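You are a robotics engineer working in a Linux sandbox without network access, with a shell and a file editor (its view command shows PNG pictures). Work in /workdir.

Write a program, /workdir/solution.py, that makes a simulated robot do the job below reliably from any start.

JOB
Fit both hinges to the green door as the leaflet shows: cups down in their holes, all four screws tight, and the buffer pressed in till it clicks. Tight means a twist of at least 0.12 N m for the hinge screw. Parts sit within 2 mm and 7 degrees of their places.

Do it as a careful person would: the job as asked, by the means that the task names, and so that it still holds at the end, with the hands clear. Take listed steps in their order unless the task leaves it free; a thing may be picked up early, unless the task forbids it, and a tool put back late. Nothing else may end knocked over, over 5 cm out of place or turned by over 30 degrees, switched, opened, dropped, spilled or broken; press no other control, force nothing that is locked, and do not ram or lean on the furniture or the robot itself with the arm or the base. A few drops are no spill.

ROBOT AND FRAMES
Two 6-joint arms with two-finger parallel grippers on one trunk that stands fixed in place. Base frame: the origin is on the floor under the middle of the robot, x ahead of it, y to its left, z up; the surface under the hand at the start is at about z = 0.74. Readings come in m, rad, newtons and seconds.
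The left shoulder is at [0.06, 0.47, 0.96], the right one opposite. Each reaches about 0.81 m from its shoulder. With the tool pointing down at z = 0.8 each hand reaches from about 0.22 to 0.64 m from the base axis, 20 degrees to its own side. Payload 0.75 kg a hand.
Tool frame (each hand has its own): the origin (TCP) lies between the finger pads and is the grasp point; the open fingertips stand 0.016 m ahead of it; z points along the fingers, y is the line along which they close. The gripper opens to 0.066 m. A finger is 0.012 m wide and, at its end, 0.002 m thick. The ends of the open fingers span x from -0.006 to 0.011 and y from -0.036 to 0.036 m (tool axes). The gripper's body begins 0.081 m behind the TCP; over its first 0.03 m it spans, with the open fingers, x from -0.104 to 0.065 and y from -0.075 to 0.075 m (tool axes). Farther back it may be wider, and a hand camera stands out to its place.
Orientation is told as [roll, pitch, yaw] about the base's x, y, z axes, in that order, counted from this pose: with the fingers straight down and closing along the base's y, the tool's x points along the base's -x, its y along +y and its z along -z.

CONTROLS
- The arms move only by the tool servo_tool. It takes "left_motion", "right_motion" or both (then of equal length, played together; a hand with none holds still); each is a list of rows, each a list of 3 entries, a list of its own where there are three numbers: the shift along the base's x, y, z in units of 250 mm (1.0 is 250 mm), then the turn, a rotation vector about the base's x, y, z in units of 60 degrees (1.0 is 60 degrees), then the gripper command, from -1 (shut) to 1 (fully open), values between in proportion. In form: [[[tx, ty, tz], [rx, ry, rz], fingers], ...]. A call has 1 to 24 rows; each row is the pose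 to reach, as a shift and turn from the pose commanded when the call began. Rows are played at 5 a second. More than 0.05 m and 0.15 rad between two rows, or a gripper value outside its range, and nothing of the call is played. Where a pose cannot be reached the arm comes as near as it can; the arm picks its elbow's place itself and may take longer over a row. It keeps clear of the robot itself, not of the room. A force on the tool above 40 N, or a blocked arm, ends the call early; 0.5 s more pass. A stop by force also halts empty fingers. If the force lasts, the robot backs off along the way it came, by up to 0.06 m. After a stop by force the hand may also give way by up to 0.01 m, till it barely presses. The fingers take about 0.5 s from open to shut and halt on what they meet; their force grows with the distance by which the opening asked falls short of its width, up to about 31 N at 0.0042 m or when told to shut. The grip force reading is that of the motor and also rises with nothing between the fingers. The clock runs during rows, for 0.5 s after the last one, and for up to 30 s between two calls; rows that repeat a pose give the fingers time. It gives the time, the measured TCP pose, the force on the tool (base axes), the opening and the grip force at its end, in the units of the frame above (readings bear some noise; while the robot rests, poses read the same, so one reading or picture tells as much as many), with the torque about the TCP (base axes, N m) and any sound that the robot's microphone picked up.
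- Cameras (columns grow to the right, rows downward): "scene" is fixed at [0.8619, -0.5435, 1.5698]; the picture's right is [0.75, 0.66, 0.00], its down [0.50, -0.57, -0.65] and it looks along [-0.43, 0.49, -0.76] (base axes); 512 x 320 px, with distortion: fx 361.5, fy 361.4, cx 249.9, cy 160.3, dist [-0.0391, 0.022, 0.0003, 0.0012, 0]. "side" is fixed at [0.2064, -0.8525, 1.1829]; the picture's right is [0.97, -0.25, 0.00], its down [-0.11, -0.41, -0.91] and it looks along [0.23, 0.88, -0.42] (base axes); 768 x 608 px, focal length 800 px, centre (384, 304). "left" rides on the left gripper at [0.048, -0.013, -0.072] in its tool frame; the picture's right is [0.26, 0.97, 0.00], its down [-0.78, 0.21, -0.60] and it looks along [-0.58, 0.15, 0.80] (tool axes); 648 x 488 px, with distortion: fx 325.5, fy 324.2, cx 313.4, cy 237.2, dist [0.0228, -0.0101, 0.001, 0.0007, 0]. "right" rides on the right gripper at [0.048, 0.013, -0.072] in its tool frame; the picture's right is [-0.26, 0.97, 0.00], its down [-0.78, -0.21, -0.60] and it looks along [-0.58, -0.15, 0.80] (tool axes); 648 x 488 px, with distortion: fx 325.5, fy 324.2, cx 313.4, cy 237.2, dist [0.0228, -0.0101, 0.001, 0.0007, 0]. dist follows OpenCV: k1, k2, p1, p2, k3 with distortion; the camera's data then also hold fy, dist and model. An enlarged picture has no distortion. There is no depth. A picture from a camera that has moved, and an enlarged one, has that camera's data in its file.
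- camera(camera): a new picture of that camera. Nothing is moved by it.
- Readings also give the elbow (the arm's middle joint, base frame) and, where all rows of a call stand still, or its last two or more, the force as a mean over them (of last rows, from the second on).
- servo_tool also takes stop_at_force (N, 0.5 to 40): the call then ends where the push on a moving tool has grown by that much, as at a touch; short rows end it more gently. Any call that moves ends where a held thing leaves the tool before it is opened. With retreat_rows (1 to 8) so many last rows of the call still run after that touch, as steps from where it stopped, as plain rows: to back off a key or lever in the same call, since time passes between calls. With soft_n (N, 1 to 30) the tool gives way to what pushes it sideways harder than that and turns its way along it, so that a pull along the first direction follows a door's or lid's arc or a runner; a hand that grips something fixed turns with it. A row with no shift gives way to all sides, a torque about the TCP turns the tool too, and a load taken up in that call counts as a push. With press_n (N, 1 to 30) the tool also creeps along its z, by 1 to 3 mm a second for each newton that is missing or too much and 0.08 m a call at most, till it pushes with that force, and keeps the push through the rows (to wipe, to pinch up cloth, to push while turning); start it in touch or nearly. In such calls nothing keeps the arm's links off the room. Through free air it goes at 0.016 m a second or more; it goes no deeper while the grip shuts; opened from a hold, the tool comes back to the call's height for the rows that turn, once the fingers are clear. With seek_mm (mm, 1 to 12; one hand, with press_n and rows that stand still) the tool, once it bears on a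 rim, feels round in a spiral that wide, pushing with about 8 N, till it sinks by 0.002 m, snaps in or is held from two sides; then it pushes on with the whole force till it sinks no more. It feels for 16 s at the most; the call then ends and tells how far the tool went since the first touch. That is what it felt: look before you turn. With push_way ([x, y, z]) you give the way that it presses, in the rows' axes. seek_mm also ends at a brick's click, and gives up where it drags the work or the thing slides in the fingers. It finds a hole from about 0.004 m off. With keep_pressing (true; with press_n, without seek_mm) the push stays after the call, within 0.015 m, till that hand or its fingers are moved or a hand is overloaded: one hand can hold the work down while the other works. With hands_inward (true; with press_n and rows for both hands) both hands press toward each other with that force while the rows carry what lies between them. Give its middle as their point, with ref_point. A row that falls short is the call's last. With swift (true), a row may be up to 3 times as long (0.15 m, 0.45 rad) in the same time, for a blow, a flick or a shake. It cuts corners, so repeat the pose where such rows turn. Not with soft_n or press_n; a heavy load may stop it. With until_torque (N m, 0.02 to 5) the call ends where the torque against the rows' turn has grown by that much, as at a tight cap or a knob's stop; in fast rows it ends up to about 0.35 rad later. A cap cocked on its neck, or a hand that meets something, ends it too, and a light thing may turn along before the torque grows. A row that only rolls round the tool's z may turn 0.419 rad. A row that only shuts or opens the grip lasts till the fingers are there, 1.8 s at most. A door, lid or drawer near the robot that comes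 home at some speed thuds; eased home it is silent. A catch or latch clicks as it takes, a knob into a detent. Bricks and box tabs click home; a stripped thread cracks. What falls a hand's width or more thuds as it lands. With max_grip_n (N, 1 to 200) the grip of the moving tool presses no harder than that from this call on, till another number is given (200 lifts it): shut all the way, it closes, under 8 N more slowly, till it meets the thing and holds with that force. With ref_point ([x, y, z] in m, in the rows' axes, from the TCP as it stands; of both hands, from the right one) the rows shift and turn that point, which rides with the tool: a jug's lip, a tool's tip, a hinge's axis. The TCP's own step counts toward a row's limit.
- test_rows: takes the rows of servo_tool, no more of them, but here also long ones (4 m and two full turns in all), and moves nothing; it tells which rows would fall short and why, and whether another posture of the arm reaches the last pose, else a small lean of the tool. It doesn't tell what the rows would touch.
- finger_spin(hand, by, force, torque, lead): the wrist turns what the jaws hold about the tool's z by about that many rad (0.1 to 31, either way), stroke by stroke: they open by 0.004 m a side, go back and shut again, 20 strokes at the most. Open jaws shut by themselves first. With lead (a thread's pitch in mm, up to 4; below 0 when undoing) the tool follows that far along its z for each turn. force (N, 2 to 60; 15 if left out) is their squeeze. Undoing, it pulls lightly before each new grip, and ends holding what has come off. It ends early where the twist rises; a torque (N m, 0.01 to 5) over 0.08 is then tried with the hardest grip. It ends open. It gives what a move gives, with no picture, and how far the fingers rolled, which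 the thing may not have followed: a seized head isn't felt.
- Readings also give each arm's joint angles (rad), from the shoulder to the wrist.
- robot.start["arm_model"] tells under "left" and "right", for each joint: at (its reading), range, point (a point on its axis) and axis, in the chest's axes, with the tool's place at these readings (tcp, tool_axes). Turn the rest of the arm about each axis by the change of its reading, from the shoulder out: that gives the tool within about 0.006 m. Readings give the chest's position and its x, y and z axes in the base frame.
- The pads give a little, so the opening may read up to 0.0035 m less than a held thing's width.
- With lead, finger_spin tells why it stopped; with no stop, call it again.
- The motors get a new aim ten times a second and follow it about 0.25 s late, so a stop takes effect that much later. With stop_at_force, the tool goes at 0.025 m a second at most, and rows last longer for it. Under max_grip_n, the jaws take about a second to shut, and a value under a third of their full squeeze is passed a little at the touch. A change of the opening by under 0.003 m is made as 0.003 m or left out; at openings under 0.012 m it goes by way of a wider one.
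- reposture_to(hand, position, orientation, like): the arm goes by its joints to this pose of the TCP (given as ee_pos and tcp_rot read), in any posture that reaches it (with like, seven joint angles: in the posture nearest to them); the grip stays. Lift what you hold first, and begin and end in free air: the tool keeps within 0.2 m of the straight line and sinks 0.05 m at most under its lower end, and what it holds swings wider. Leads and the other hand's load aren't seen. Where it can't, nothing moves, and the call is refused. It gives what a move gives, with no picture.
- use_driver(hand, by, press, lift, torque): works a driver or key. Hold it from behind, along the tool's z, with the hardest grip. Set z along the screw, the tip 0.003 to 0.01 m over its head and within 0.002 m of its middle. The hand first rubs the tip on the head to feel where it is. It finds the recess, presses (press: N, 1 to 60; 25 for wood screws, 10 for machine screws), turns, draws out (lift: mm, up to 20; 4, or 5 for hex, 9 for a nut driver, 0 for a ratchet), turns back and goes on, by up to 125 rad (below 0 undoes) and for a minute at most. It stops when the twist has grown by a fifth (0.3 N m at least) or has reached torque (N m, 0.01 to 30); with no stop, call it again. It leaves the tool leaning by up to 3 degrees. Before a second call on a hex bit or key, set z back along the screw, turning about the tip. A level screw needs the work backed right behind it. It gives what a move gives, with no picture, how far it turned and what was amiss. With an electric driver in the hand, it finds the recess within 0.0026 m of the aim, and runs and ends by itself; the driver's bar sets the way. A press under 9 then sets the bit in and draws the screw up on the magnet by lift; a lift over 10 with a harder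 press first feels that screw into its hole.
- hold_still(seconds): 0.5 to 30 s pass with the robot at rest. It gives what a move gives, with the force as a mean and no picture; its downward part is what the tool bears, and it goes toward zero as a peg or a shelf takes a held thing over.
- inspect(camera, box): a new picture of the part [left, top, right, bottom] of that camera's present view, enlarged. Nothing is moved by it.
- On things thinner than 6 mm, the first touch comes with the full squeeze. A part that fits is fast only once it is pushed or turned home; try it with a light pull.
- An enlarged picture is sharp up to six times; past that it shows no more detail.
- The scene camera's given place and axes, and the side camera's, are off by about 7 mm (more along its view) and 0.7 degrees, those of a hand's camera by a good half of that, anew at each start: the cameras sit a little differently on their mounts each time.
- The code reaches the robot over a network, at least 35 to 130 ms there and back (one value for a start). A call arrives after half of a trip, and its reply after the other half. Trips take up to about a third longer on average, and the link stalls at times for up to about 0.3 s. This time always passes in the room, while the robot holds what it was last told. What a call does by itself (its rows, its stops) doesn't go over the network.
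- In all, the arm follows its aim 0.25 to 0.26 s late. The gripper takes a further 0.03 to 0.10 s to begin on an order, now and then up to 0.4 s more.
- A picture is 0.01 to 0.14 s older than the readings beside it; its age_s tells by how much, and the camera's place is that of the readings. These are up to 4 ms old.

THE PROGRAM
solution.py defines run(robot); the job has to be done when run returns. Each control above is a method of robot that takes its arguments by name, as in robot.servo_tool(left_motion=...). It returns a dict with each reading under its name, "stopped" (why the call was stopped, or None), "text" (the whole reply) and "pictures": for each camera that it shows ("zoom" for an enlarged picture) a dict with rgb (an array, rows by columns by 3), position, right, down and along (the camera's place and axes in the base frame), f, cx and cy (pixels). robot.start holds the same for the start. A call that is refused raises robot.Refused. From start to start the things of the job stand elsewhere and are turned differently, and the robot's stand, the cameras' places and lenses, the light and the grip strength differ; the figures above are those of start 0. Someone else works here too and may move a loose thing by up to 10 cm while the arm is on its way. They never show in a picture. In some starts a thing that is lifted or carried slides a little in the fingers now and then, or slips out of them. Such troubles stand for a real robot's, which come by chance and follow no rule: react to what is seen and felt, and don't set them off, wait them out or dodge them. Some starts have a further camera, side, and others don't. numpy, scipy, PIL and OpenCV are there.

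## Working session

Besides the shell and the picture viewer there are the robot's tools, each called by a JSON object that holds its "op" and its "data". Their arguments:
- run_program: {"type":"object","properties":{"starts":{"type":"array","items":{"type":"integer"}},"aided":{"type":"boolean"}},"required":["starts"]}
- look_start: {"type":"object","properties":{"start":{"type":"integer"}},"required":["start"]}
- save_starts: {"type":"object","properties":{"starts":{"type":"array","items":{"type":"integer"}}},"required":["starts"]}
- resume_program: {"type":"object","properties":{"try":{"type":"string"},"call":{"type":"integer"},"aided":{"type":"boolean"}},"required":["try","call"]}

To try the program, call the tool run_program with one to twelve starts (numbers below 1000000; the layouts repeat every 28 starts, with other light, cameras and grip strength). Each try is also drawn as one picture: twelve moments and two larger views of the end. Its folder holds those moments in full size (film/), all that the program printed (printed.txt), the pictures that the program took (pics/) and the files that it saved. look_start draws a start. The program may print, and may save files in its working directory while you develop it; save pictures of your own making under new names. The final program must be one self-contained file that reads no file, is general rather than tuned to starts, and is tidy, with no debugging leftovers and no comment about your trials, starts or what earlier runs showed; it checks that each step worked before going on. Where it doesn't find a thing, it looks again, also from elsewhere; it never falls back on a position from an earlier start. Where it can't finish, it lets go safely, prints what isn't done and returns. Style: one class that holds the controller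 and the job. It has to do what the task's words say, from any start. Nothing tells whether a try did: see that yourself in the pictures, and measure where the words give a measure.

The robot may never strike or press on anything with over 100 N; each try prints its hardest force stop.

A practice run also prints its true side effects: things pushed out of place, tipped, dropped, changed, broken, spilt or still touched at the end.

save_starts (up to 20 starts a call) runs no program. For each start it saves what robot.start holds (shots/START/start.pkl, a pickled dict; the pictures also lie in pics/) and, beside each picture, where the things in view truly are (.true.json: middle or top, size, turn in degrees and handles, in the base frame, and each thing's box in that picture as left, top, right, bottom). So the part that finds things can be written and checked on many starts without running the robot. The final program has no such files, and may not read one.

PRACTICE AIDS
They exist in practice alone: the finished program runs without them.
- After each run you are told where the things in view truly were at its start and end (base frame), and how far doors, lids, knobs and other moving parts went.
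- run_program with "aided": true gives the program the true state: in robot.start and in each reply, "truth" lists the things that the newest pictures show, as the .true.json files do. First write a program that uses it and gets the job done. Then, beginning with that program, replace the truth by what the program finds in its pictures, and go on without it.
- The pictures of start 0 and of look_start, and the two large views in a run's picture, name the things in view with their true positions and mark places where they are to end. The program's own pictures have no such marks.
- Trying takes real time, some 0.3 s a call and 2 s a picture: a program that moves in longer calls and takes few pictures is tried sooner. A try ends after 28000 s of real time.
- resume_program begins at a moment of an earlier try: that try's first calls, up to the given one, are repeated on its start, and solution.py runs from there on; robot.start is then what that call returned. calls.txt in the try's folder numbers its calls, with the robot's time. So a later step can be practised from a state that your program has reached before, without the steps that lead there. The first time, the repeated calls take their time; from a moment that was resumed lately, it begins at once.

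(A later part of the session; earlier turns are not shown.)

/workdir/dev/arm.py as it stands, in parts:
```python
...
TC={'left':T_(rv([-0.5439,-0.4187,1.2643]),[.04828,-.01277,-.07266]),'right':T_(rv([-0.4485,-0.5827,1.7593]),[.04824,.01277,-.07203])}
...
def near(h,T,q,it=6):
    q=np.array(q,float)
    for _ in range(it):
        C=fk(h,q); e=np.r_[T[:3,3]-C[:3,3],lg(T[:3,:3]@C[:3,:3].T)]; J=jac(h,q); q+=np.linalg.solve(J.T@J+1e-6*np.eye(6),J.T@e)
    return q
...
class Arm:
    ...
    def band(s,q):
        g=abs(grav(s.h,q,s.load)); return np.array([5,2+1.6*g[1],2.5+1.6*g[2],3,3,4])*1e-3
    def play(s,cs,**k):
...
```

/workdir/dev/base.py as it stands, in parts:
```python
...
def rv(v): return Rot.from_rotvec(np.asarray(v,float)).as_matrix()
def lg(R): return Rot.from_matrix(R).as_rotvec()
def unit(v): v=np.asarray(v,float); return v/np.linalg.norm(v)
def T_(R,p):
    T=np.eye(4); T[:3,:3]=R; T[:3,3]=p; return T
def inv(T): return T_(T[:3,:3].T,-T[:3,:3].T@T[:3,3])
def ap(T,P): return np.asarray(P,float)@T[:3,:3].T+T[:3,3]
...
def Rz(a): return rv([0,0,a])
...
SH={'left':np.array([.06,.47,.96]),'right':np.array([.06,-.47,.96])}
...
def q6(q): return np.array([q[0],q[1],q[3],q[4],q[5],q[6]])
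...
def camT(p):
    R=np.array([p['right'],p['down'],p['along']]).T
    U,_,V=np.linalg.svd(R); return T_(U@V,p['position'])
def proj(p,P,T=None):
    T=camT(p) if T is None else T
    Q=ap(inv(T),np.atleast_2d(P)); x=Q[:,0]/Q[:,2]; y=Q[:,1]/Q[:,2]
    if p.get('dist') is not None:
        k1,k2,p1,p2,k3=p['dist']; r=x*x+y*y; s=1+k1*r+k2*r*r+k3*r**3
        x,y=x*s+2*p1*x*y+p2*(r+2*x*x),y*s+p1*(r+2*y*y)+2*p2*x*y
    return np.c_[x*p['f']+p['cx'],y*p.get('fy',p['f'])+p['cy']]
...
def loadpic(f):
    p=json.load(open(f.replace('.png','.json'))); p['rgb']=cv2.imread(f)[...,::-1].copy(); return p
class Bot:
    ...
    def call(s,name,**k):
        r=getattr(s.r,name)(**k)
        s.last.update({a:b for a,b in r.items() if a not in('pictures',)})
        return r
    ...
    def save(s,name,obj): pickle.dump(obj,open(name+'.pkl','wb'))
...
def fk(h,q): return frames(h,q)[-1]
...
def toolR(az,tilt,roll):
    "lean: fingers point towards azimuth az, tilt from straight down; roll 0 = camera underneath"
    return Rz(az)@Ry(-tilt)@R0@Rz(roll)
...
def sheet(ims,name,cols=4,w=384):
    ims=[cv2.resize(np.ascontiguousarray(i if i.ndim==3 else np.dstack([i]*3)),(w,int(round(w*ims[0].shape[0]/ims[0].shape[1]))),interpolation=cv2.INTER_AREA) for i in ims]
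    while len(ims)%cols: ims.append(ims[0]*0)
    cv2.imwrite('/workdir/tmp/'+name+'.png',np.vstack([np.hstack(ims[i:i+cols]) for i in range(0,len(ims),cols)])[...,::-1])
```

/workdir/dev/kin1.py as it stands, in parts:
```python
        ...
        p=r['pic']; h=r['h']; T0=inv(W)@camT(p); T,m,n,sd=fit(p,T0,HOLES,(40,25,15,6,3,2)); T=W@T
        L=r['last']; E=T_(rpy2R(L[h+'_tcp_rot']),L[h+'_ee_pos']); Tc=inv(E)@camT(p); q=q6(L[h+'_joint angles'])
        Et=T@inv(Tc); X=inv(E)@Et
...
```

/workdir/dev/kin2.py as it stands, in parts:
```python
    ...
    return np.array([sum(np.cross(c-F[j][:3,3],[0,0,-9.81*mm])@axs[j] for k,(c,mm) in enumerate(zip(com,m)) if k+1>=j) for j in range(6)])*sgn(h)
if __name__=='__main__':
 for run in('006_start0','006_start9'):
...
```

```bash
cd /workdir
cd dev; cat > calib.py <<'E'
from arm import *
from scipy.ndimage import map_coordinates
from scipy.optimize import least_squares
np.set_printoptions(linewidth=200,suppress=True,precision=2)
DOOR=(.13,.1985,.018)
CUPS=np.array([[.107,.1148,0],[.107,-.1148,0]]); PILOTS=np.array([[.0976,s*.1148+k*.024,0] for s in(1,-1) for k in(1,-1)]); BUF=np.array([-.105,0,0])
def ex(x): return T_(rv(x[:3]),x[3:6])
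def lo(T): return np.r_[lg(T[:3,:3]),T[:3,3]]
def door_model(eye,holes):
    P=[];N=[];K=[]
    for a in(0,1):
        for s in(1,-1):
            t=np.linspace(-1,1,int(DOOR[1-a]*700))*(DOOR[1-a]-.004); p=np.zeros((len(t),3)); p[:,a]=s*DOOR[a]; p[:,1-a]=t; p[:,2]=-DOOR[2]*(s*eye[a]>DOOR[a])
            n=np.zeros_like(p); n[:,a]=s; P.append(p);N.append(n);K.append(np.zeros(len(t)))
    if holes:
        for c,r in [(c,.0177) for c in CUPS]+[(BUF,.004)]:
            a=np.linspace(0,2*np.pi,60 if r>.01 else 20,endpoint=False); u=np.c_[np.cos(a),np.sin(a),0*a]
            P.append(u*r+c);N.append(-u);K.append(np.full(len(a),r<.01))
    return np.vstack(P),np.vstack(N),np.concatenate(K)>0
def samp(im,S): return map_coordinates(im,[S[...,1],S[...,0]],order=1,cval=np.nan)
def inview(p,T,P):
    Q=ap(inv(T),P); H,W=p['rgb'].shape[:2]; z=np.maximum(Q[:,2],1e-6); u=Q[:,0]/z*p['f']+p['cx']; v=Q[:,1]/z*p['f']+p['cy']
    return (Q[:,2]>.02)&(u>0)&(u<W)&(v>0)&(v<H)
def door_fit(p,T,ws,prior=(.04,.012)):
    "camera pose in door frame -> pose, information"
    f=cv2.GaussianBlur(p['rgb'].astype('f4'),(0,0),.9); g=f[...,1]-f[...,0]; v=f.mean(2); T0=T.copy()
    G=np.stack(np.meshgrid(np.linspace(-.12,.12,40),np.linspace(-.19,.19,60),[0]),-1).reshape(-1,3); G=G[inview(p,T,G)]
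    if len(G)<50: return None
    u=proj(p,G,T); gv,vv=samp(g,u),samp(v,u); top=vv>.6*np.nanpercentile(vv,80); g0,v0=np.median(gv[top]),np.median(vv[top])
    dark=cv2.dilate(cv2.morphologyEx((v<.3*v0).astype('u1'),cv2.MORPH_OPEN,np.ones((13,13))),np.ones((9,9))).astype('f4')
    W=1/np.repeat(prior,3)
    for w in ws:
        P,N,small=door_model(T[:3,3],w<8); ok=inview(p,T,P); P,N,small=P[ok],N[ok],small[ok]
        if len(P)<30: return None
        u=proj(p,P,T); d=proj(p,P+np.cross([0,0,1],N)*1e-4,T)-u; n=np.c_[d[:,1],-d[:,0]]/np.linalg.norm(d,axis=1)[:,None]
        n*=-np.sign(((proj(p,P*[1,1,0]-N*1e-3,T)-u)*n).sum(1))[:,None]
        s=np.arange(-w-2,w+2.01,.5); S=u[:,None]+s[None,:,None]*n[:,None]
        Gs=np.where(small[:,None],samp(v,S)*.25,samp(g,S)); Gs[samp(dark,S)>0]=np.nan
        dG=np.nan_to_num(Gs[:,:-4]-Gs[:,4:],nan=-99); k=dG[:,1:-1].argmax(1)+1; i=np.arange(len(k)); a,b,c=dG[i,k-1],dG[i,k],dG[i,k+1]
        off=s[k+2]+.25*(a-c)/np.minimum(a-2*b+c,-1e-6); ok=(b>.04*v0)&(np.minimum(a,c)>0)&(abs(off)<w)&(Gs[i,np.maximum(k-2,0)]>.15*g0)
        if ok.sum()<30: return None
        P,n,e=P[ok],n[ok],(u+n*off[:,None])[ok]
        x=lo(inv(T0)@T); sc=max(w/6,.35)
        for it in range(6):
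            f0=lambda x:((proj(p,P,T0@ex(x))-e)*n).sum(1)
            r=f0(x); J=np.array([(f0(x+1e-5*d)-r)/1e-5 for d in np.eye(6)]).T; wt=1/(1+(r/(sc*max(1,4-it)))**2)**2/(4*sc)**2
            H=J.T@(J*wt[:,None]); x=x-np.linalg.solve(H+np.diag(W**2),J.T@(wt*r)+W**2*x)
        T=T0@ex(x)
    return T,H,np.median(abs(r)),len(r)
SLOP=np.diag(np.r_[[.002]*3,[.0005]*3]**2)
def readq(h,p,q): return near(h,camT(p)@inv(TC[h]),q)
def cam_of(h,q,th): return fk(h,q+th[:6])@ex(th[6:12])@TC[h]
def doorT(d): return T_(Rz(d[2]),[d[0],d[1],.758])
def calibrate(views,door,th=None,door_sd=.01,verbose=False):
    th={h:np.zeros(12) for h in SH} if th is None else th; door0=np.array(door,float); door=door0.copy()
    PR=np.r_[.02,.008,.012,.05,.03,.04,[.005]*3,[.004]*3]
    for ws in((45,30,18,10,5,3),(14,7,3,2),(5,3,2)):
        M=[]
        for h,q,p in views:
            r=door_fit(p,inv(doorT(door))@cam_of(h,q,th[h]),ws)
            if r is None or r[2]>.6: continue
            e,V=np.linalg.eigh(r[1]@np.linalg.inv(np.eye(6)+SLOP@r[1])); M.append((h,q,r[0],(V*np.sqrt(np.maximum(e,0))).T))
        def res(x):
            t={'left':x[:12],'right':x[12:24]}; Dn=inv(doorT(x[24:]))
            r=np.array([L@lo(inv(T)@Dn@cam_of(h,q,t[h])) for h,q,T,L in M]); n=(r**2).sum(1)/9+1e-9
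            return np.r_[(r*np.sqrt(np.log1p(n)/n)[:,None]).ravel(),x[:12]/PR,x[12:24]/PR,(x[24:]-door0)/door_sd/[1,1,3]]
        r=least_squares(res,np.r_[th['left'],th['right'],door],x_scale=.01); th={'left':r.x[:12],'right':r.x[12:24]}; door=r.x[24:]
        if verbose: print(len(M),np.round(np.linalg.norm(r.fun[:-27].reshape(-1,6),axis=1),1))
    return th,door
if __name__=='__main__':
    for st in(0,9):
        c,R=pickle.load(open(f'../runs/006_start{st}/recs.pkl','rb'))
        views=[(r['h'],readq(r['h'],r['pic'],q6(r['last'][r['h']+'_joint angles'])),r['pic']) for r in R]
        t=time.time(); th,door=calibrate(views,[c[0]+.008,c[1]-.008,.02],verbose=True); print(time.time()-t,(door-[c[0],c[1],0])*1e3)
        th,door=calibrate(views,[c[0],c[1],0],th,door_sd=1e-5)
        for h in SH: print(th[h][:9]/D,th[h][9:]*1e3)
        pickle.dump(th,open(f'../tmp/th{st}.pkl','wb'))
E
python3 calib.py
```

```text
36 [1.6 1.4 0.8 0.8 1.6 1.4 1.1 1.2 1.6 1.1 1.2 0.9 0.7 0.8 0.9 1.4 1.9 1.4 0.3 0.6 1.4 0.7 2.7 1.1 0.5 0.7 1.  0.7 0.6 0.7 1.7 0.8 1.4 5.3 1.  0.9]
36 [1.8 1.6 0.7 1.1 1.4 1.3 0.9 1.3 1.9 1.4 1.4 0.9 0.7 0.8 0.9 1.6 2.  1.1 0.3 0.8 1.6 1.1 3.  1.2 0.5 0.7 1.  0.6 0.8 0.7 1.1 0.7 1.8 5.5 1.1 1. ]
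36 [1.8 1.6 0.7 1.  1.4 1.3 0.9 1.3 1.9 1.4 1.4 0.9 0.7 0.8 0.9 1.6 2.  1.1 0.3 0.8 1.7 1.1 3.  1.1 0.5 0.6 0.9 0.5 0.8 0.6 1.1 0.6 1.8 1.3 1.1 0.9]
8.31099557876587 [-0.34  0.94  5.17]
[-0.58  0.27 -0.45  1.09  0.99 -0.76  0.19 -0.2   0.01] [-4.32  4.46  5.07]
[ 0.35 -0.1   0.14 -1.04 -0.1  -1.41 -0.03 -0.03 -0.02] [ 2.66 -2.38 -1.61]
36 [1.7 1.5 1.7 1.3 0.9 1.  0.7 1.  1.8 2.  0.8 0.9 1.  1.  0.9 1.  1.2 1.2 1.2 1.8 1.4 0.6 5.1 1.4 2.2 1.3 3.  3.  1.7 1.7 2.5 2.8 1.1 4.7 2.1 2.8]
36 [1.8 1.5 2.  1.3 1.2 1.2 0.8 1.5 2.  2.4 0.8 1.2 1.1 1.1 1.1 1.  1.3 1.3 0.9 0.9 1.4 0.6 5.3 1.2 1.7 1.6 3.6 3.6 1.7 1.6 2.2 1.6 1.2 5.1 2.1 3.1]
36 [1.9 1.5 2.  1.3 1.3 1.3 0.9 1.5 2.  2.5 0.8 1.2 1.2 1.2 1.1 1.  1.3 1.3 0.9 0.9 1.3 0.7 2.  1.  1.6 1.5 3.6 3.6 1.8 1.6 2.1 1.6 1.2 5.1 2.1 3.2]
8.404435157775879 [0.9  1.7  7.26]
[-1.8  -0.21 -0.22  4.27  1.63 -0.47 -0.1   0.03  0.01] [ 1.4   4.13 -0.27]
[-0.53 -0.63  0.81  1.88 -0.77 -2.46  0.08 -0.55 -0.04] [-0.02  3.66 -1.03]
```

```bash
cd /workdir
cd dev; cat > rig.py <<'E'
from calib import *
class TArm(Arm):
    def __init__(s,bot,h,th):
        super().__init__(bot,h); s.th=th; s.grip=bot.grip[h]
    def qt(s): return s.q()+s.th[:6]
    def T(s): return fk(s.h,s.qt())
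    def follow(s,qs,hold=1,**k):
        "true joint vectors"
        cs=[q-s.th[:6]-s.sag(q) for q in qs]; out=[]; prev=s.cmd; pc=near(s.h,s.cmd,s.q())
        for c in cs:
            X=fk(s.h,c); n=int(max(1,np.ceil(np.linalg.norm((X-prev)[:3,3])/.045),np.ceil(np.linalg.norm(lg(X[:3,:3]@prev[:3,:3].T))/.135)))
            out+=[pc+(c-pc)*f for f in np.arange(1,n+1)/n]; prev=X; pc=c
        return s.play(out+[out[-1]]*hold,**k)
    def jmove(s,q,step=.07,**k):
        q0=s.qt(); n=int(np.ceil(abs(q-q0).max()/step)); return s.follow([q0+(q-q0)*f for f in np.arange(1,n+1)/n],**k)
    def line(s,T,step=.02,astep=.08,**k):
        q=s.qt(); C=fk(s.h,q); d=(T-C)[:3,3]; r=lg(T[:3,:3]@C[:3,:3].T); n=int(max(1,np.ceil(np.linalg.norm(d)/step),np.ceil(np.linalg.norm(r)/astep))); qs=[]
        for f in np.arange(1,n+1)/n:
            q=near(s.h,T_(rv(r*f)@C[:3,:3],C[:3,3]+d*f),q); qs.append(q)
        return s.follow(qs,**k)
    def up(s,dz,**k): T=s.T(); T[2,3]+=dz; return s.line(T,**k)
    def sol(s,T,margin=.05):
        S=ik(s.h,T,margin); q=s.qt(); return min(S,key=lambda x:abs(x-q).sum()) if S else None
    def go(s,T,**k): return s.jmove(s.sol(T),**k)
    def fine(s,T,pt=(0,0,0),tol=.0005,n=8):
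        goal=ap(T,pt); qs=near(s.h,T,s.qt()); gain=np.ones(6)
        for i in range(n):
            q=s.qt(); C=fk(s.h,q); e=goal-ap(C,pt); er=lg(T[:3,:3]@C[:3,:3].T)
            if np.linalg.norm(e)<tol: break
            J=jac(s.h,q,pt); W=np.array([1,1,1,.03,.03,.03]); J=J*W[:,None]; d=np.linalg.solve(J.T@J+np.diag([1,1,1,6,6,6])*.02**2,J.T@(np.r_[e,er]*W))
            c=q+d-s.th[:6]-s.sag(q); B=s.band(q)*np.clip(d/.001,-1,1)*[1,1,1,.6,.3,.6]
            s.play([c+B,c+B,c])
        return (ap(s.T(),pt)-goal)*1e3
    def hand(s,w,n=4,**k):
        s.grip=float(np.clip(w/.033-1,-1,1)); return s.b.call('servo_tool',**{s.h+'_motion':[[[0,0,0],[0,0,0],s.grip]]*n},**k)
    def fix(s,p):
        p['q']=readq(s.h,p,s.q()); p['T']=cam_of(s.h,p['q'],s.th); p['tool']=fk(s.h,p['q']+s.th[:6]); p['h']=s.h; p['width']=s.b.last[s.h+'_width']; return p
    def pic(s): return s.fix(s.b.call('camera',camera=s.h)['pictures'][s.h])
    def zoom(s,P,size):
        p=dict(s.b.r.start0[s.h]); T=cam_of(s.h,s.q(),s.th); u=proj(p,P,T)[0]; w=np.clip(p['f']*size/np.linalg.norm(P-T[:3,3]),108,600); hh=w*488/648
        x=np.clip(u[0]-w/2,0,648-w); y=np.clip(u[1]-hh/2,0,488-hh)
        return s.fix(s.b.call('inspect',camera=s.h,box=[int(x),int(y),int(x+w),int(y+hh)])['pictures']['zoom'])
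def fixedzoom(b,cam,P,size):
    p=b.r.start0[cam]; T=camT(p); u=proj(p,P,T)[0]; H,W=p['rgb'].shape[:2]; w=np.clip(p['f']*size/np.linalg.norm(P-T[:3,3]),W/6,W); hh=w*H/W
    x=np.clip(u[0]-w/2,0,W-w); y=np.clip(u[1]-hh/2,0,H-hh)
    return b.call('inspect',camera=cam,box=[int(x),int(y),int(x+w),int(y+hh)])['pictures']['zoom']
def setup(robot,st):
    b=Bot(robot); th=pickle.load(open(f'/workdir/tmp/th{st}.pkl','rb')); d=pickle.load(open(f'/workdir/shots/{st}/start.pkl','rb')); robot.start0=d['pictures']
    things={}
    import glob
    for f in glob.glob(f'/workdir/shots/{st}/pics/*.true.json'):
        for t in json.load(open(f))['things']: things[(t['name'],tuple(t['centre']))]=t
    return b,TArm(b,'left',th['left']),TArm(b,'right',th['right']),[things[k] for k in sorted(things)]
def aim(P,d,az,tilt,roll):
    R=toolR(az,tilt,roll); return T_(R,np.asarray(P)-R[:,2]*d)
def truth(b,name): return [t for t in b.last['truth'] if t['name'].startswith(name)]
E
cat > exp.py <<'E'
from rig import *
def run(robot):
    b,L,R,th=setup(robot,9); out={}
    def views(A,P,size,d,lst,key):
        az0=np.arctan2(*(np.array(P)-SH[A.h])[[1,0]])
        for az,tilt,roll in lst:
            T=aim(P,d,az0+az*D,tilt*D,roll*D); q=A.sol(T)
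            if q is None: b.p('no',key,az,tilt,roll); continue
            A.jmove(q); out.setdefault(key,[]).append(A.zoom(np.array(P),size))
    L.up(.03)
    views(L,[.367,.286,.783],.14,.12,[(0,0,0),(0,40,0),(50,45,0),(90,45,0),(-50,45,0),(-90,45,0),(-90,-10,0),(0,-35,170),(0,0,170),(0,14,170),(0,0,90)],'h1')
    L.go(aim([.511,.436,.783],.2,0,0,0))
    views(L,[.511,.436,.783],.14,.12,[(0,0,0),(0,55,0),(50,55,0),(-50,55,0),(0,14,170)],'h2')
    views(R,[.445,-.3,.758],.2,.1,[(0,0,0)],'blk')
    views(R,[.42,-.3,.758],.07,.05,[(0,0,0)],'blk')
    views(R,[.469,-.432,.744],.03,.04,[(0,0,0),(0,0,90),(0,40,0)],'screw')
    views(R,[.421,-.222,.748],.04,.05,[(0,0,0),(0,0,90)],'buf')
    R.up(.15)
    views(R,[.675,-.316,.87],.25,.15,[(0,60,170),(25,70,170),(-25,70,170)],'drv')
    b.save('pics',out)
E
```

```text
(no output)
```

{"op": "run_program", "data": {"starts": [9], "aided": true}}

```text
start 9: the program crashed; ended at 117 s after 59 calls; force stops 1, the hardest at 43 N; side effects: dr buffer on the floor; dr stand was pushed out of place; picture: runs/011_start9/film.png
truly, at the start (base frame, m): concealed hinge middle [0.367, 0.286, 0.783], turned 100.0 degrees; concealed hinge middle [0.511, 0.436, 0.783], turned 157.0 degrees; hinge screw middle [0.469, -0.432, 0.744], turned 95.0 degrees; hinge screw middle [0.402, -0.437, 0.744], turned -177.0 degrees; hinge screw middle [0.335, -0.115, 0.744], turned 168.0 degrees; hinge screw middle [0.513, -0.386, 0.744], turned -54.0 degrees; door buffer middle [0.421, -0.222, 0.748], turned 171.0 degrees; screw block middle [0.445, -0.3, 0.749], turned -90.0 degrees; electric cross screwdriver middle [0.675, -0.316, 0.899], turned -84.0 degrees; way bar (green end pushed in: it drives in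; red: o middle [0.67, -0.316, 0.848], slid to 0.005 (shut -0.005, open 0.005); wall unit door middle [0.505, 0.0, 0.749], turned -90.0 degrees; cross screwdriver middle [0.684, -0.399, 0.841], turned -84.0 degrees; electric cross screwdriver shaft middle [0.676, -0.316, 0.795], turned to -0.0 degrees (shut 0.0, open 360.0); tool block middle [0.68, -0.358, 0.775], turned -84.0 degrees
truly, at the end (base frame, m): concealed hinge middle [0.367, 0.286, 0.783], turned 100.0 degrees; concealed hinge middle [0.426, 0.468, 0.763], turned 84.0 degrees; hinge screw middle [0.469, -0.432, 0.744], turned 95.0 degrees; hinge screw middle [0.402, -0.437, 0.744], turned -177.0 degrees; hinge screw middle [0.335, -0.115, 0.744], turned 168.0 degrees; hinge screw middle [0.513, -0.386, 0.744], turned -54.0 degrees; door buffer middle [0.138, -0.337, 0.008], turned -116.0 degrees; electric cross screwdriver middle [0.675, -0.316, 0.899], turned -84.0 degrees; way bar (green end pushed in: it drives in; red: o middle [0.67, -0.316, 0.848], slid to 0.005 (shut -0.005, open 0.005); cross screwdriver middle [0.684, -0.399, 0.841], turned -84.0 degrees; electric cross screwdriver shaft middle [0.676, -0.316, 0.795], turned to -0.0 degrees (shut 0.0, open 360.0); hinge block middle [0.515, 0.31, 0.749], turned -90.0 degrees; tool block middle [0.68, -0.358, 0.775], turned -84.0 degrees; screw block middle [0.428, -0.243, 0.749], turned -90.0 degrees; wall unit door middle [0.505, 0.001, 0.749], turned -90.0 degrees
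truly, parts that move: way bar (green end pushed in: it drives in; red: o slides from -5 (shut) to 5 (open) mm: 5 at the start, 5 to 5 on the way, 5 at the end; electric cross screwdriver shaft turns from 0 (shut) to 360 (open) degrees: -0 at the start, -0 to -0 on the way, -0 at the end
Traceback (most recent call last):
  File "<string>", line 19, in run
  File "<string>", line 9, in views
  File "/workdir/dev/rig.py", line 15, in jmove
    q0=s.qt(); n=int(np.ceil(abs(q-q0).max()/step)); return s.follow([q0+(q-q0)*f for f in np.arange(1,n+1)/n],**k)
                                                            ~~~~~~~~^^^^^^^^^^^^^^^^^^^^^^^^^^^^^^^^^^^^^^^^^^^^^^^
  File "/workdir/dev/rig.py", line 13, in follow
    return s.play(out+[out[-1]]*hold,**k)
           ~~~~~~^^^^^^^^^^^^^^^^^^^^^^^^
  File "/workdir/dev/arm.py", line 31, in play
    r=s.b.call('servo_tool',**{s.h+'_motion':rows},**k); s.cmd=X[-1]
  File "/workdir/dev/base.py", line 49, in call
    r=getattr(s.r,name)(**k)
Refused: row 1 steps farther than a row can; nothing moved
```

```bash
cd /workdir/dev; cat ../runs/011_start9/log.txt; python3 -c "
from base import *
o=pickle.load(open('../runs/011_start9/pics.pkl','rb'))
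sheet([p['rgb'] for p in o['h1']+o['h2']],'a',4,400)
sheet([p['rgb'] for k in('blk','screw','buf','drv') for p in o.get(k,[])],'b',4,400)"
```

```text
STOP stopped in row 18 (right hand): the force on the tool passed its limit at 43 N (the readings are from after the stop); the commanded pose is now the measured oneTraceback (most recent call last):
  File "<string>", line 3, in <module>
    o=pickle.load(open('../runs/011_start9/pics.pkl','rb'))
                  ~~~~^^^^^^^^^^^^^^^^^^^^^^^^^^^^^^^^^^^^
FileNotFoundError: [Errno 2] No such file or directory: '../runs/011_start9/pics.pkl'
```

View /workdir/tmp/a.png

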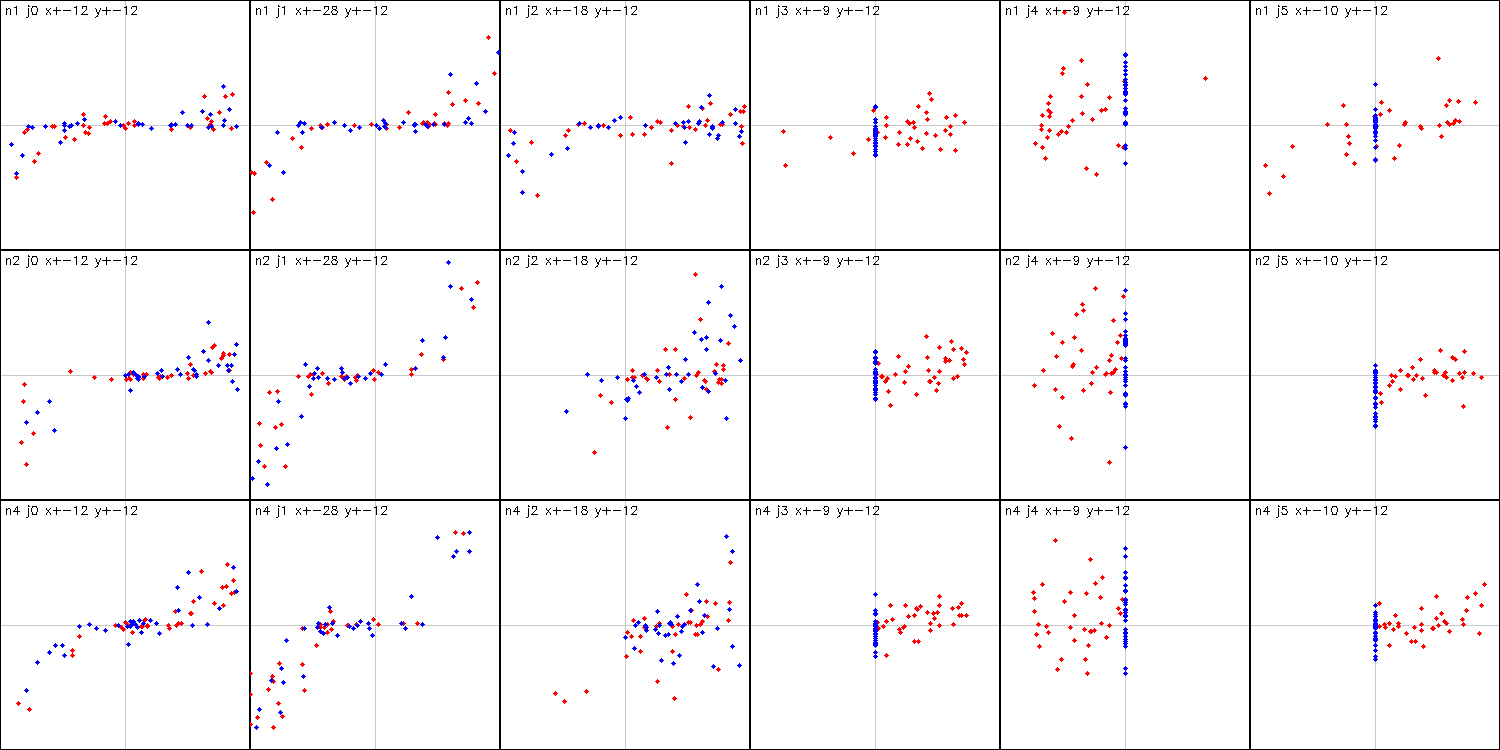

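View /workdir/tmp/b.png

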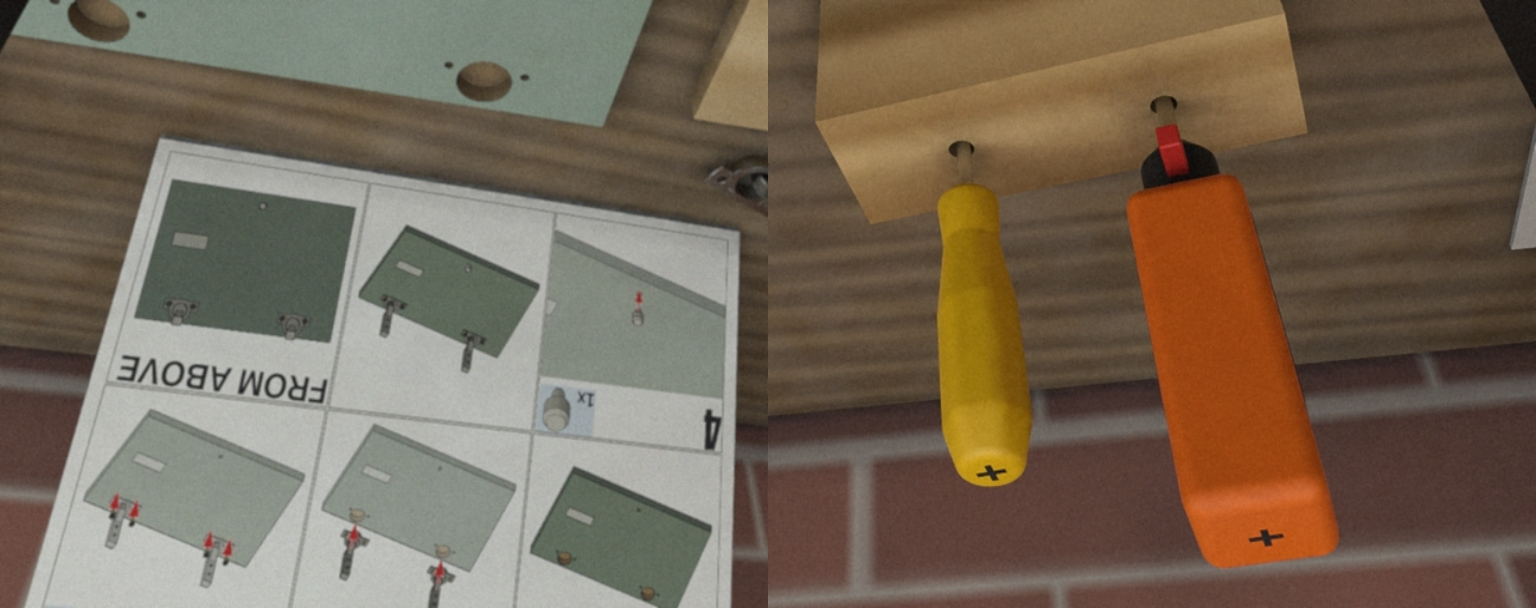

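```bash
cd /workdir/dev; python3 -c "
from base import *
import glob
fs=sorted(glob.glob('../runs/011_start9/pics/*zoom.png')); print(len(fs))
sheet([cv2.imread(f)[...,::-1] for f in fs],'a',5,310)"
```

```text
24
```

View /workdir/tmp/a.png

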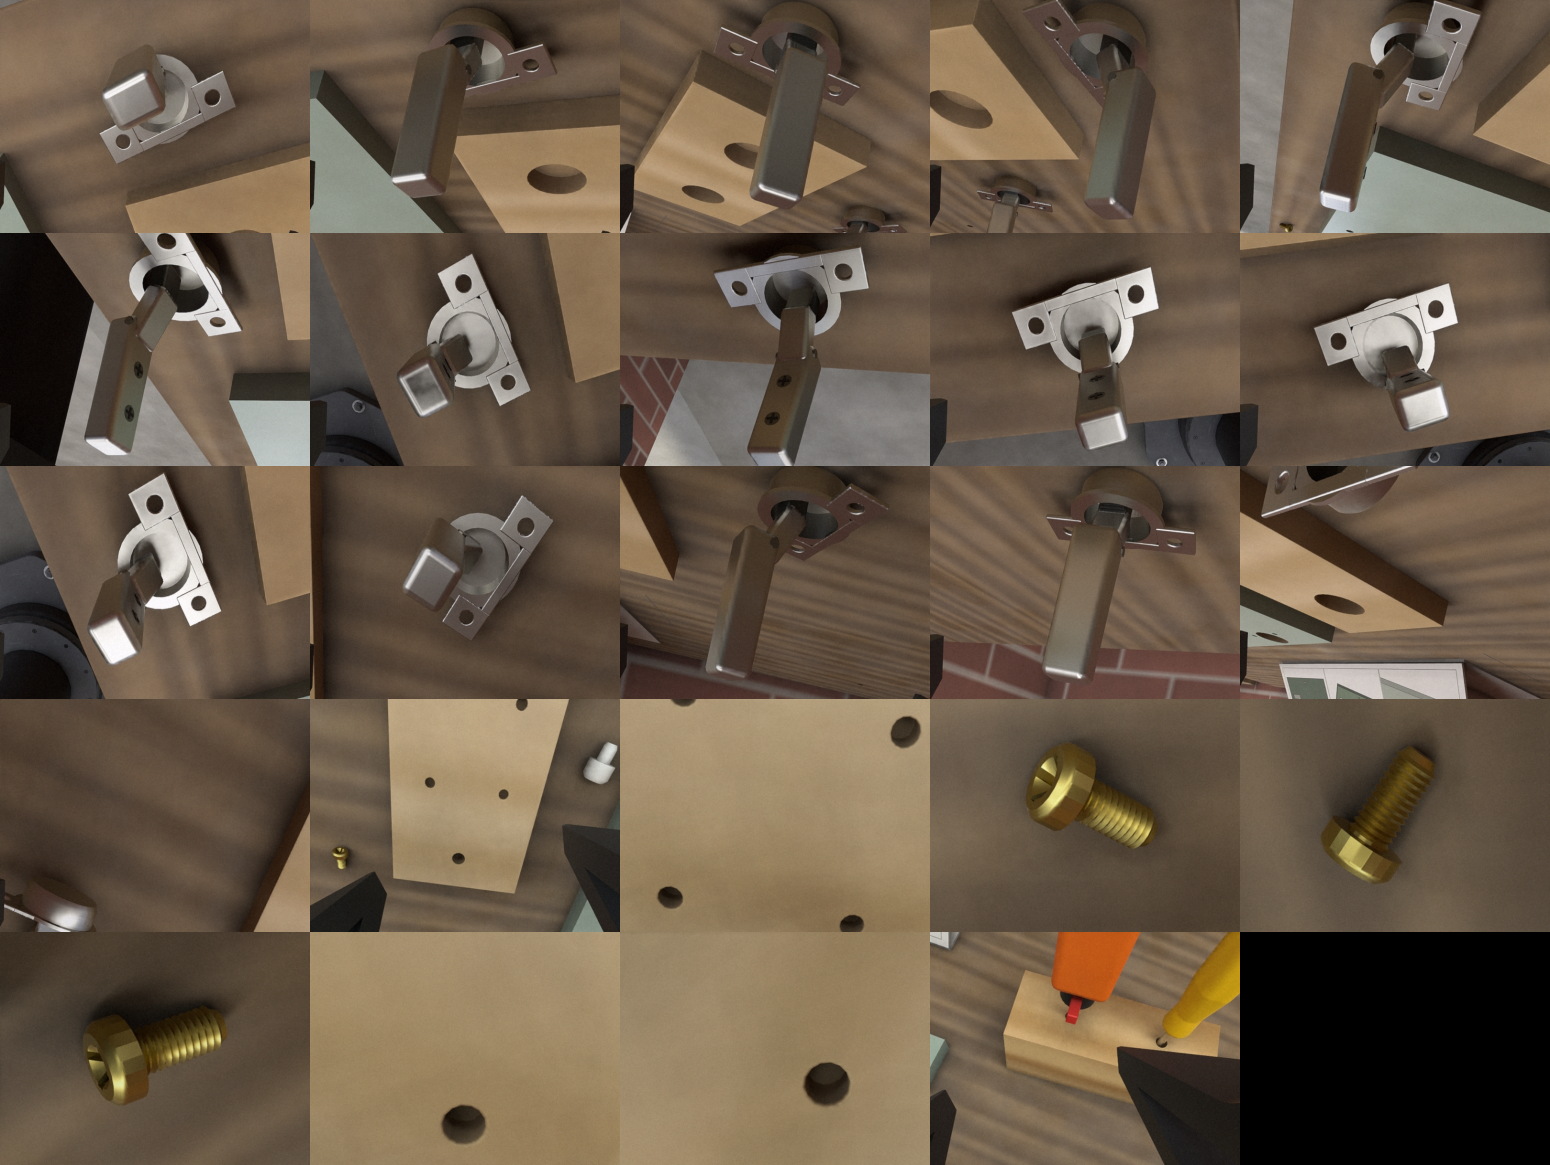

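```bash
cd /workdir/dev; cat >> calib.py <<'E'
E
cat > meas.py <<'E'
from calib import *
import glob
def loadrun(run,h,st,pat='zoom'):
    th=pickle.load(open(f'/workdir/tmp/th{st}.pkl','rb')); out=[]
    for f in sorted(glob.glob(f'/workdir/runs/{run}/pics/*{pat}.png')):
        p=loadpic(f); hh=h(len(out)) if callable(h) else h; T=camT(p)@inv(TC[hh]); S=ik(hh,T,-.05); S=sorted(S,key=lambda q:abs(q[3]))
        p['T']=cam_of(hh,S[0],th[hh]) if S else camT(p); out.append(p)
    return out
def rect(p,O,ex_,ey_,ext,res):
    a=np.arange(ext[0],ext[1],res); b=np.arange(ext[3],ext[2],-res); X,Y=np.meshgrid(a,b); P=np.asarray(O)+X.reshape(-1,1)*ex_+Y.reshape(-1,1)*ey_
    u=proj(p,P,p['T']).reshape(*X.shape,2).astype('f4'); im=cv2.remap(p['rgb'],u[...,0],u[...,1],cv2.INTER_CUBIC)
    for v in np.arange(-.2,.2,.01):
        for w in np.arange(-.2,.2,.01): cv2.circle(im,(int((v-ext[0])/res),int((ext[3]-w)/res)),1 if abs(v)>1e-6 or abs(w)>1e-6 else 3,(255,0,0),-1)
    return im
if __name__=='__main__':
    P=loadrun('011_start9',lambda i:'left' if i<16 else 'right',9); pickle.dump(P,open('../tmp/P011.pkl','wb'))
    a=190*D; e1=np.array([np.cos(a),np.sin(a),0]); e2=np.array([-np.sin(a),np.cos(a),0]); O=np.array([.367,.286,.753])-e1*.003
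    ims=[rect(P[i],O,e2,-e1,(-.04,.04,-.04,.04),.00016) for i in(8,9,10)]
    ims+=[rect(P[i],O+e2*y,e1,np.array([0,0,1.]),(-.05,.05,-.02,.08),.0002) for i,y in((4,.0),(5,0))]+[rect(P[7],O+e1*.01,e2,np.array([0,0,1.]),(-.05,.05,-.02,.08),.0002)]
    sheet(ims,'a',3,500)
E
python3 meas.py
```

```text
(no output)
```

View /workdir/tmp/a.png

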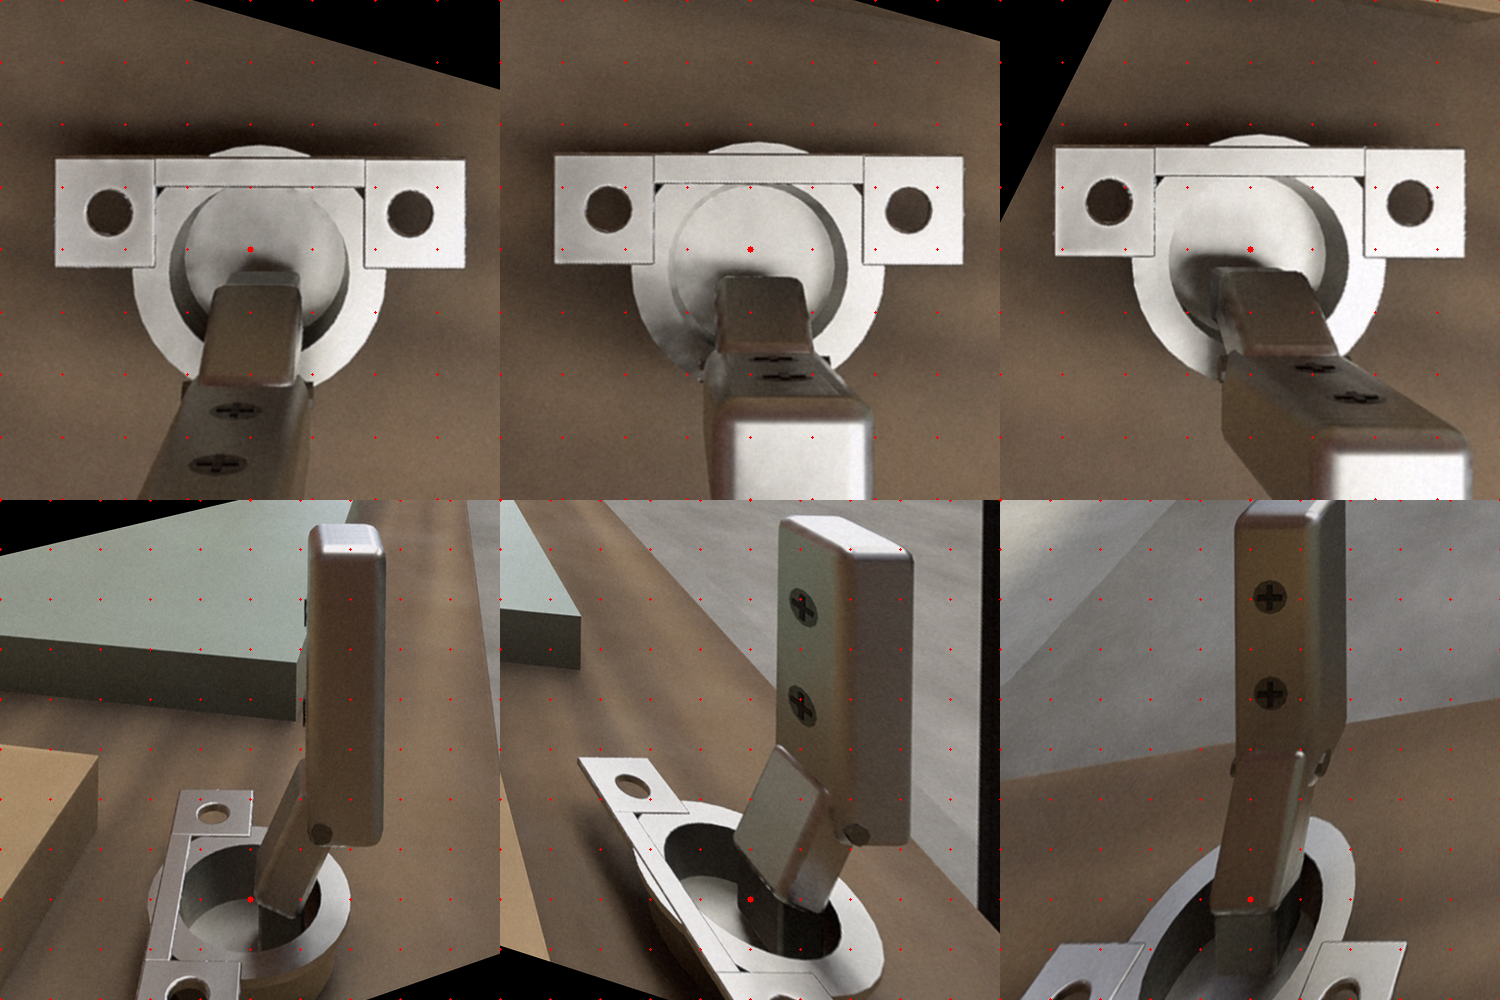

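```bash
cd /workdir
cd dev; cat > exp.py <<'E'
from rig import *
def run(robot):
    b,L,R,th=setup(robot,9); out=[]
    cam=robot.start['pictures']['side']['position']; P=np.array([.42,-.3,1.0]); d=unit(P-cam); r=unit(np.cross(d,[0,0,1])); dn=np.cross(d,r)
    for Rm in (np.array([-r,d,dn]).T,np.array([-d,-r,dn]).T):
        if np.linalg.det(Rm)<0: Rm[:,1]*=-1
        R.go(T_(Rm,P+dn*.06))
        for w in(.066,.011):
            R.hand(w); p=fixedzoom(b,'side',ap(R.T(),[0,0,-.09]),.36); p['tool']=R.T(); p['T']=camT(p); out.append(p)
    for w in(.066,.04,.017,.011,0):
        R.hand(w); out.append(R.pic()); b.p(w,b.last['right_width'],b.last['right_grip_force'])
    out.append(R.zoom(ap(R.T(),[0,0,.005]),.05))
    b.save('pics',out)
E
```

```text
(no output)
```

{"op": "run_program", "data": {"starts": [9], "aided": true}}

```text
start 9: the program ran to its end; ended at 24 s after 21 calls; force stops 0; side effects: none; picture: runs/012_start9/film.png
truly, at the start (base frame, m): concealed hinge middle [0.367, 0.286, 0.783], turned 100.0 degrees; concealed hinge middle [0.511, 0.436, 0.783], turned 157.0 degrees; hinge screw middle [0.469, -0.432, 0.744], turned 95.0 degrees; hinge screw middle [0.402, -0.437, 0.744], turned -177.0 degrees; hinge screw middle [0.335, -0.115, 0.744], turned 168.0 degrees; hinge screw middle [0.513, -0.386, 0.744], turned -54.0 degrees; door buffer middle [0.421, -0.222, 0.748], turned 171.0 degrees; screw block middle [0.445, -0.3, 0.749], turned -90.0 degrees; electric cross screwdriver middle [0.675, -0.316, 0.899], turned -84.0 degrees; way bar (green end pushed in: it drives in; red: o middle [0.67, -0.316, 0.848], slid to 0.005 (shut -0.005, open 0.005); wall unit door middle [0.505, 0.0, 0.749], turned -90.0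 degrees; cross screwdriver middle [0.684, -0.399, 0.841], turned -84.0 degrees; electric cross screwdriver shaft middle [0.676, -0.316, 0.795], turned to -0.0 degrees (shut 0.0, open 360.0); tool block middle [0.68, -0.358, 0.775], turned -84.0 degrees
truly, at the end (base frame, m): concealed hinge middle [0.367, 0.286, 0.783], turned 100.0 degrees; concealed hinge middle [0.511, 0.436, 0.783], turned 157.0 degrees; hinge screw middle [0.469, -0.432, 0.744], turned 95.0 degrees; hinge screw middle [0.402, -0.437, 0.744], turned -177.0 degrees; hinge screw middle [0.335, -0.115, 0.744], turned 168.0 degrees; hinge screw middle [0.513, -0.386, 0.744], turned -54.0 degrees; door buffer middle [0.421, -0.222, 0.748], turned 171.0 degrees; screw block middle [0.445, -0.3, 0.749], turned -90.0 degrees; electric cross screwdriver middle [0.675, -0.316, 0.899], turned -84.0 degrees; way bar (green end pushed in: it drives in; red: o middle [0.67, -0.316, 0.848], slid to 0.005 (shut -0.005, open 0.005); cross screwdriver middle [0.684, -0.399, 0.841], turned -84.0 degrees; electric cross screwdriver shaft middle [0.676, -0.316, 0.795], turned to -0.0 degrees (shut 0.0, open 360.0); tool block middle [0.68, -0.358, 0.775], turned -84.0 degrees; wall unit door middle [0.505, 0.0, 0.749], turned -90.0 degrees
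truly, parts that move: way bar (green end pushed in: it drives in; red: o slides from -5 (shut) to 5 (open) mm: 5 at the start, 5 to 5 on the way, 5 at the end; electric cross screwdriver shaft turns from 0 (shut) to 360 (open) degrees: -0 at the start, -0 to -0 on the way, -0 at the end
```

```bash
cd /workdir/dev; cat ../runs/012_start9/log.txt; python3 -c "
from meas import *
o=pickle.load(open('../runs/012_start9/pics.pkl','rb')); ims=[]
for i,p in enumerate(o[:4]):
    T=p['tool']; p['rgb']=(255*(p['rgb']/255)**.55).astype('u1'); ims.append(rect(p,T[:3,3],T[:3,0] if i<2 else T[:3,1],-T[:3,2],(-.125,.125,-.04,.21),.0005))
ims=[ims[0],ims[2],ims[3]]
for p in o[6],o[8],o[9]:
    im=(255*(p['rgb']/255)**.55).astype('u1')
    for x in(-.006,0,.011):
      for s in(1,-1):
        for z in(0,.016): cv2.circle(im,tuple(proj(p,ap(p['tool'],[x,s*p['width']/2,z]),p['T'])[0].astype(int)),2,(255,0,0),-1)
    ims.append(cv2.copyMakeBorder(im,0,160,0,0,0))
sheet(ims,'a',3,500)"
```

```text
0.066 0.0659 0.1
0.04 0.0402 0.0
0.017 0.0172 0.0
0.011 0.0109 0.1
0 0.0 25.8
```

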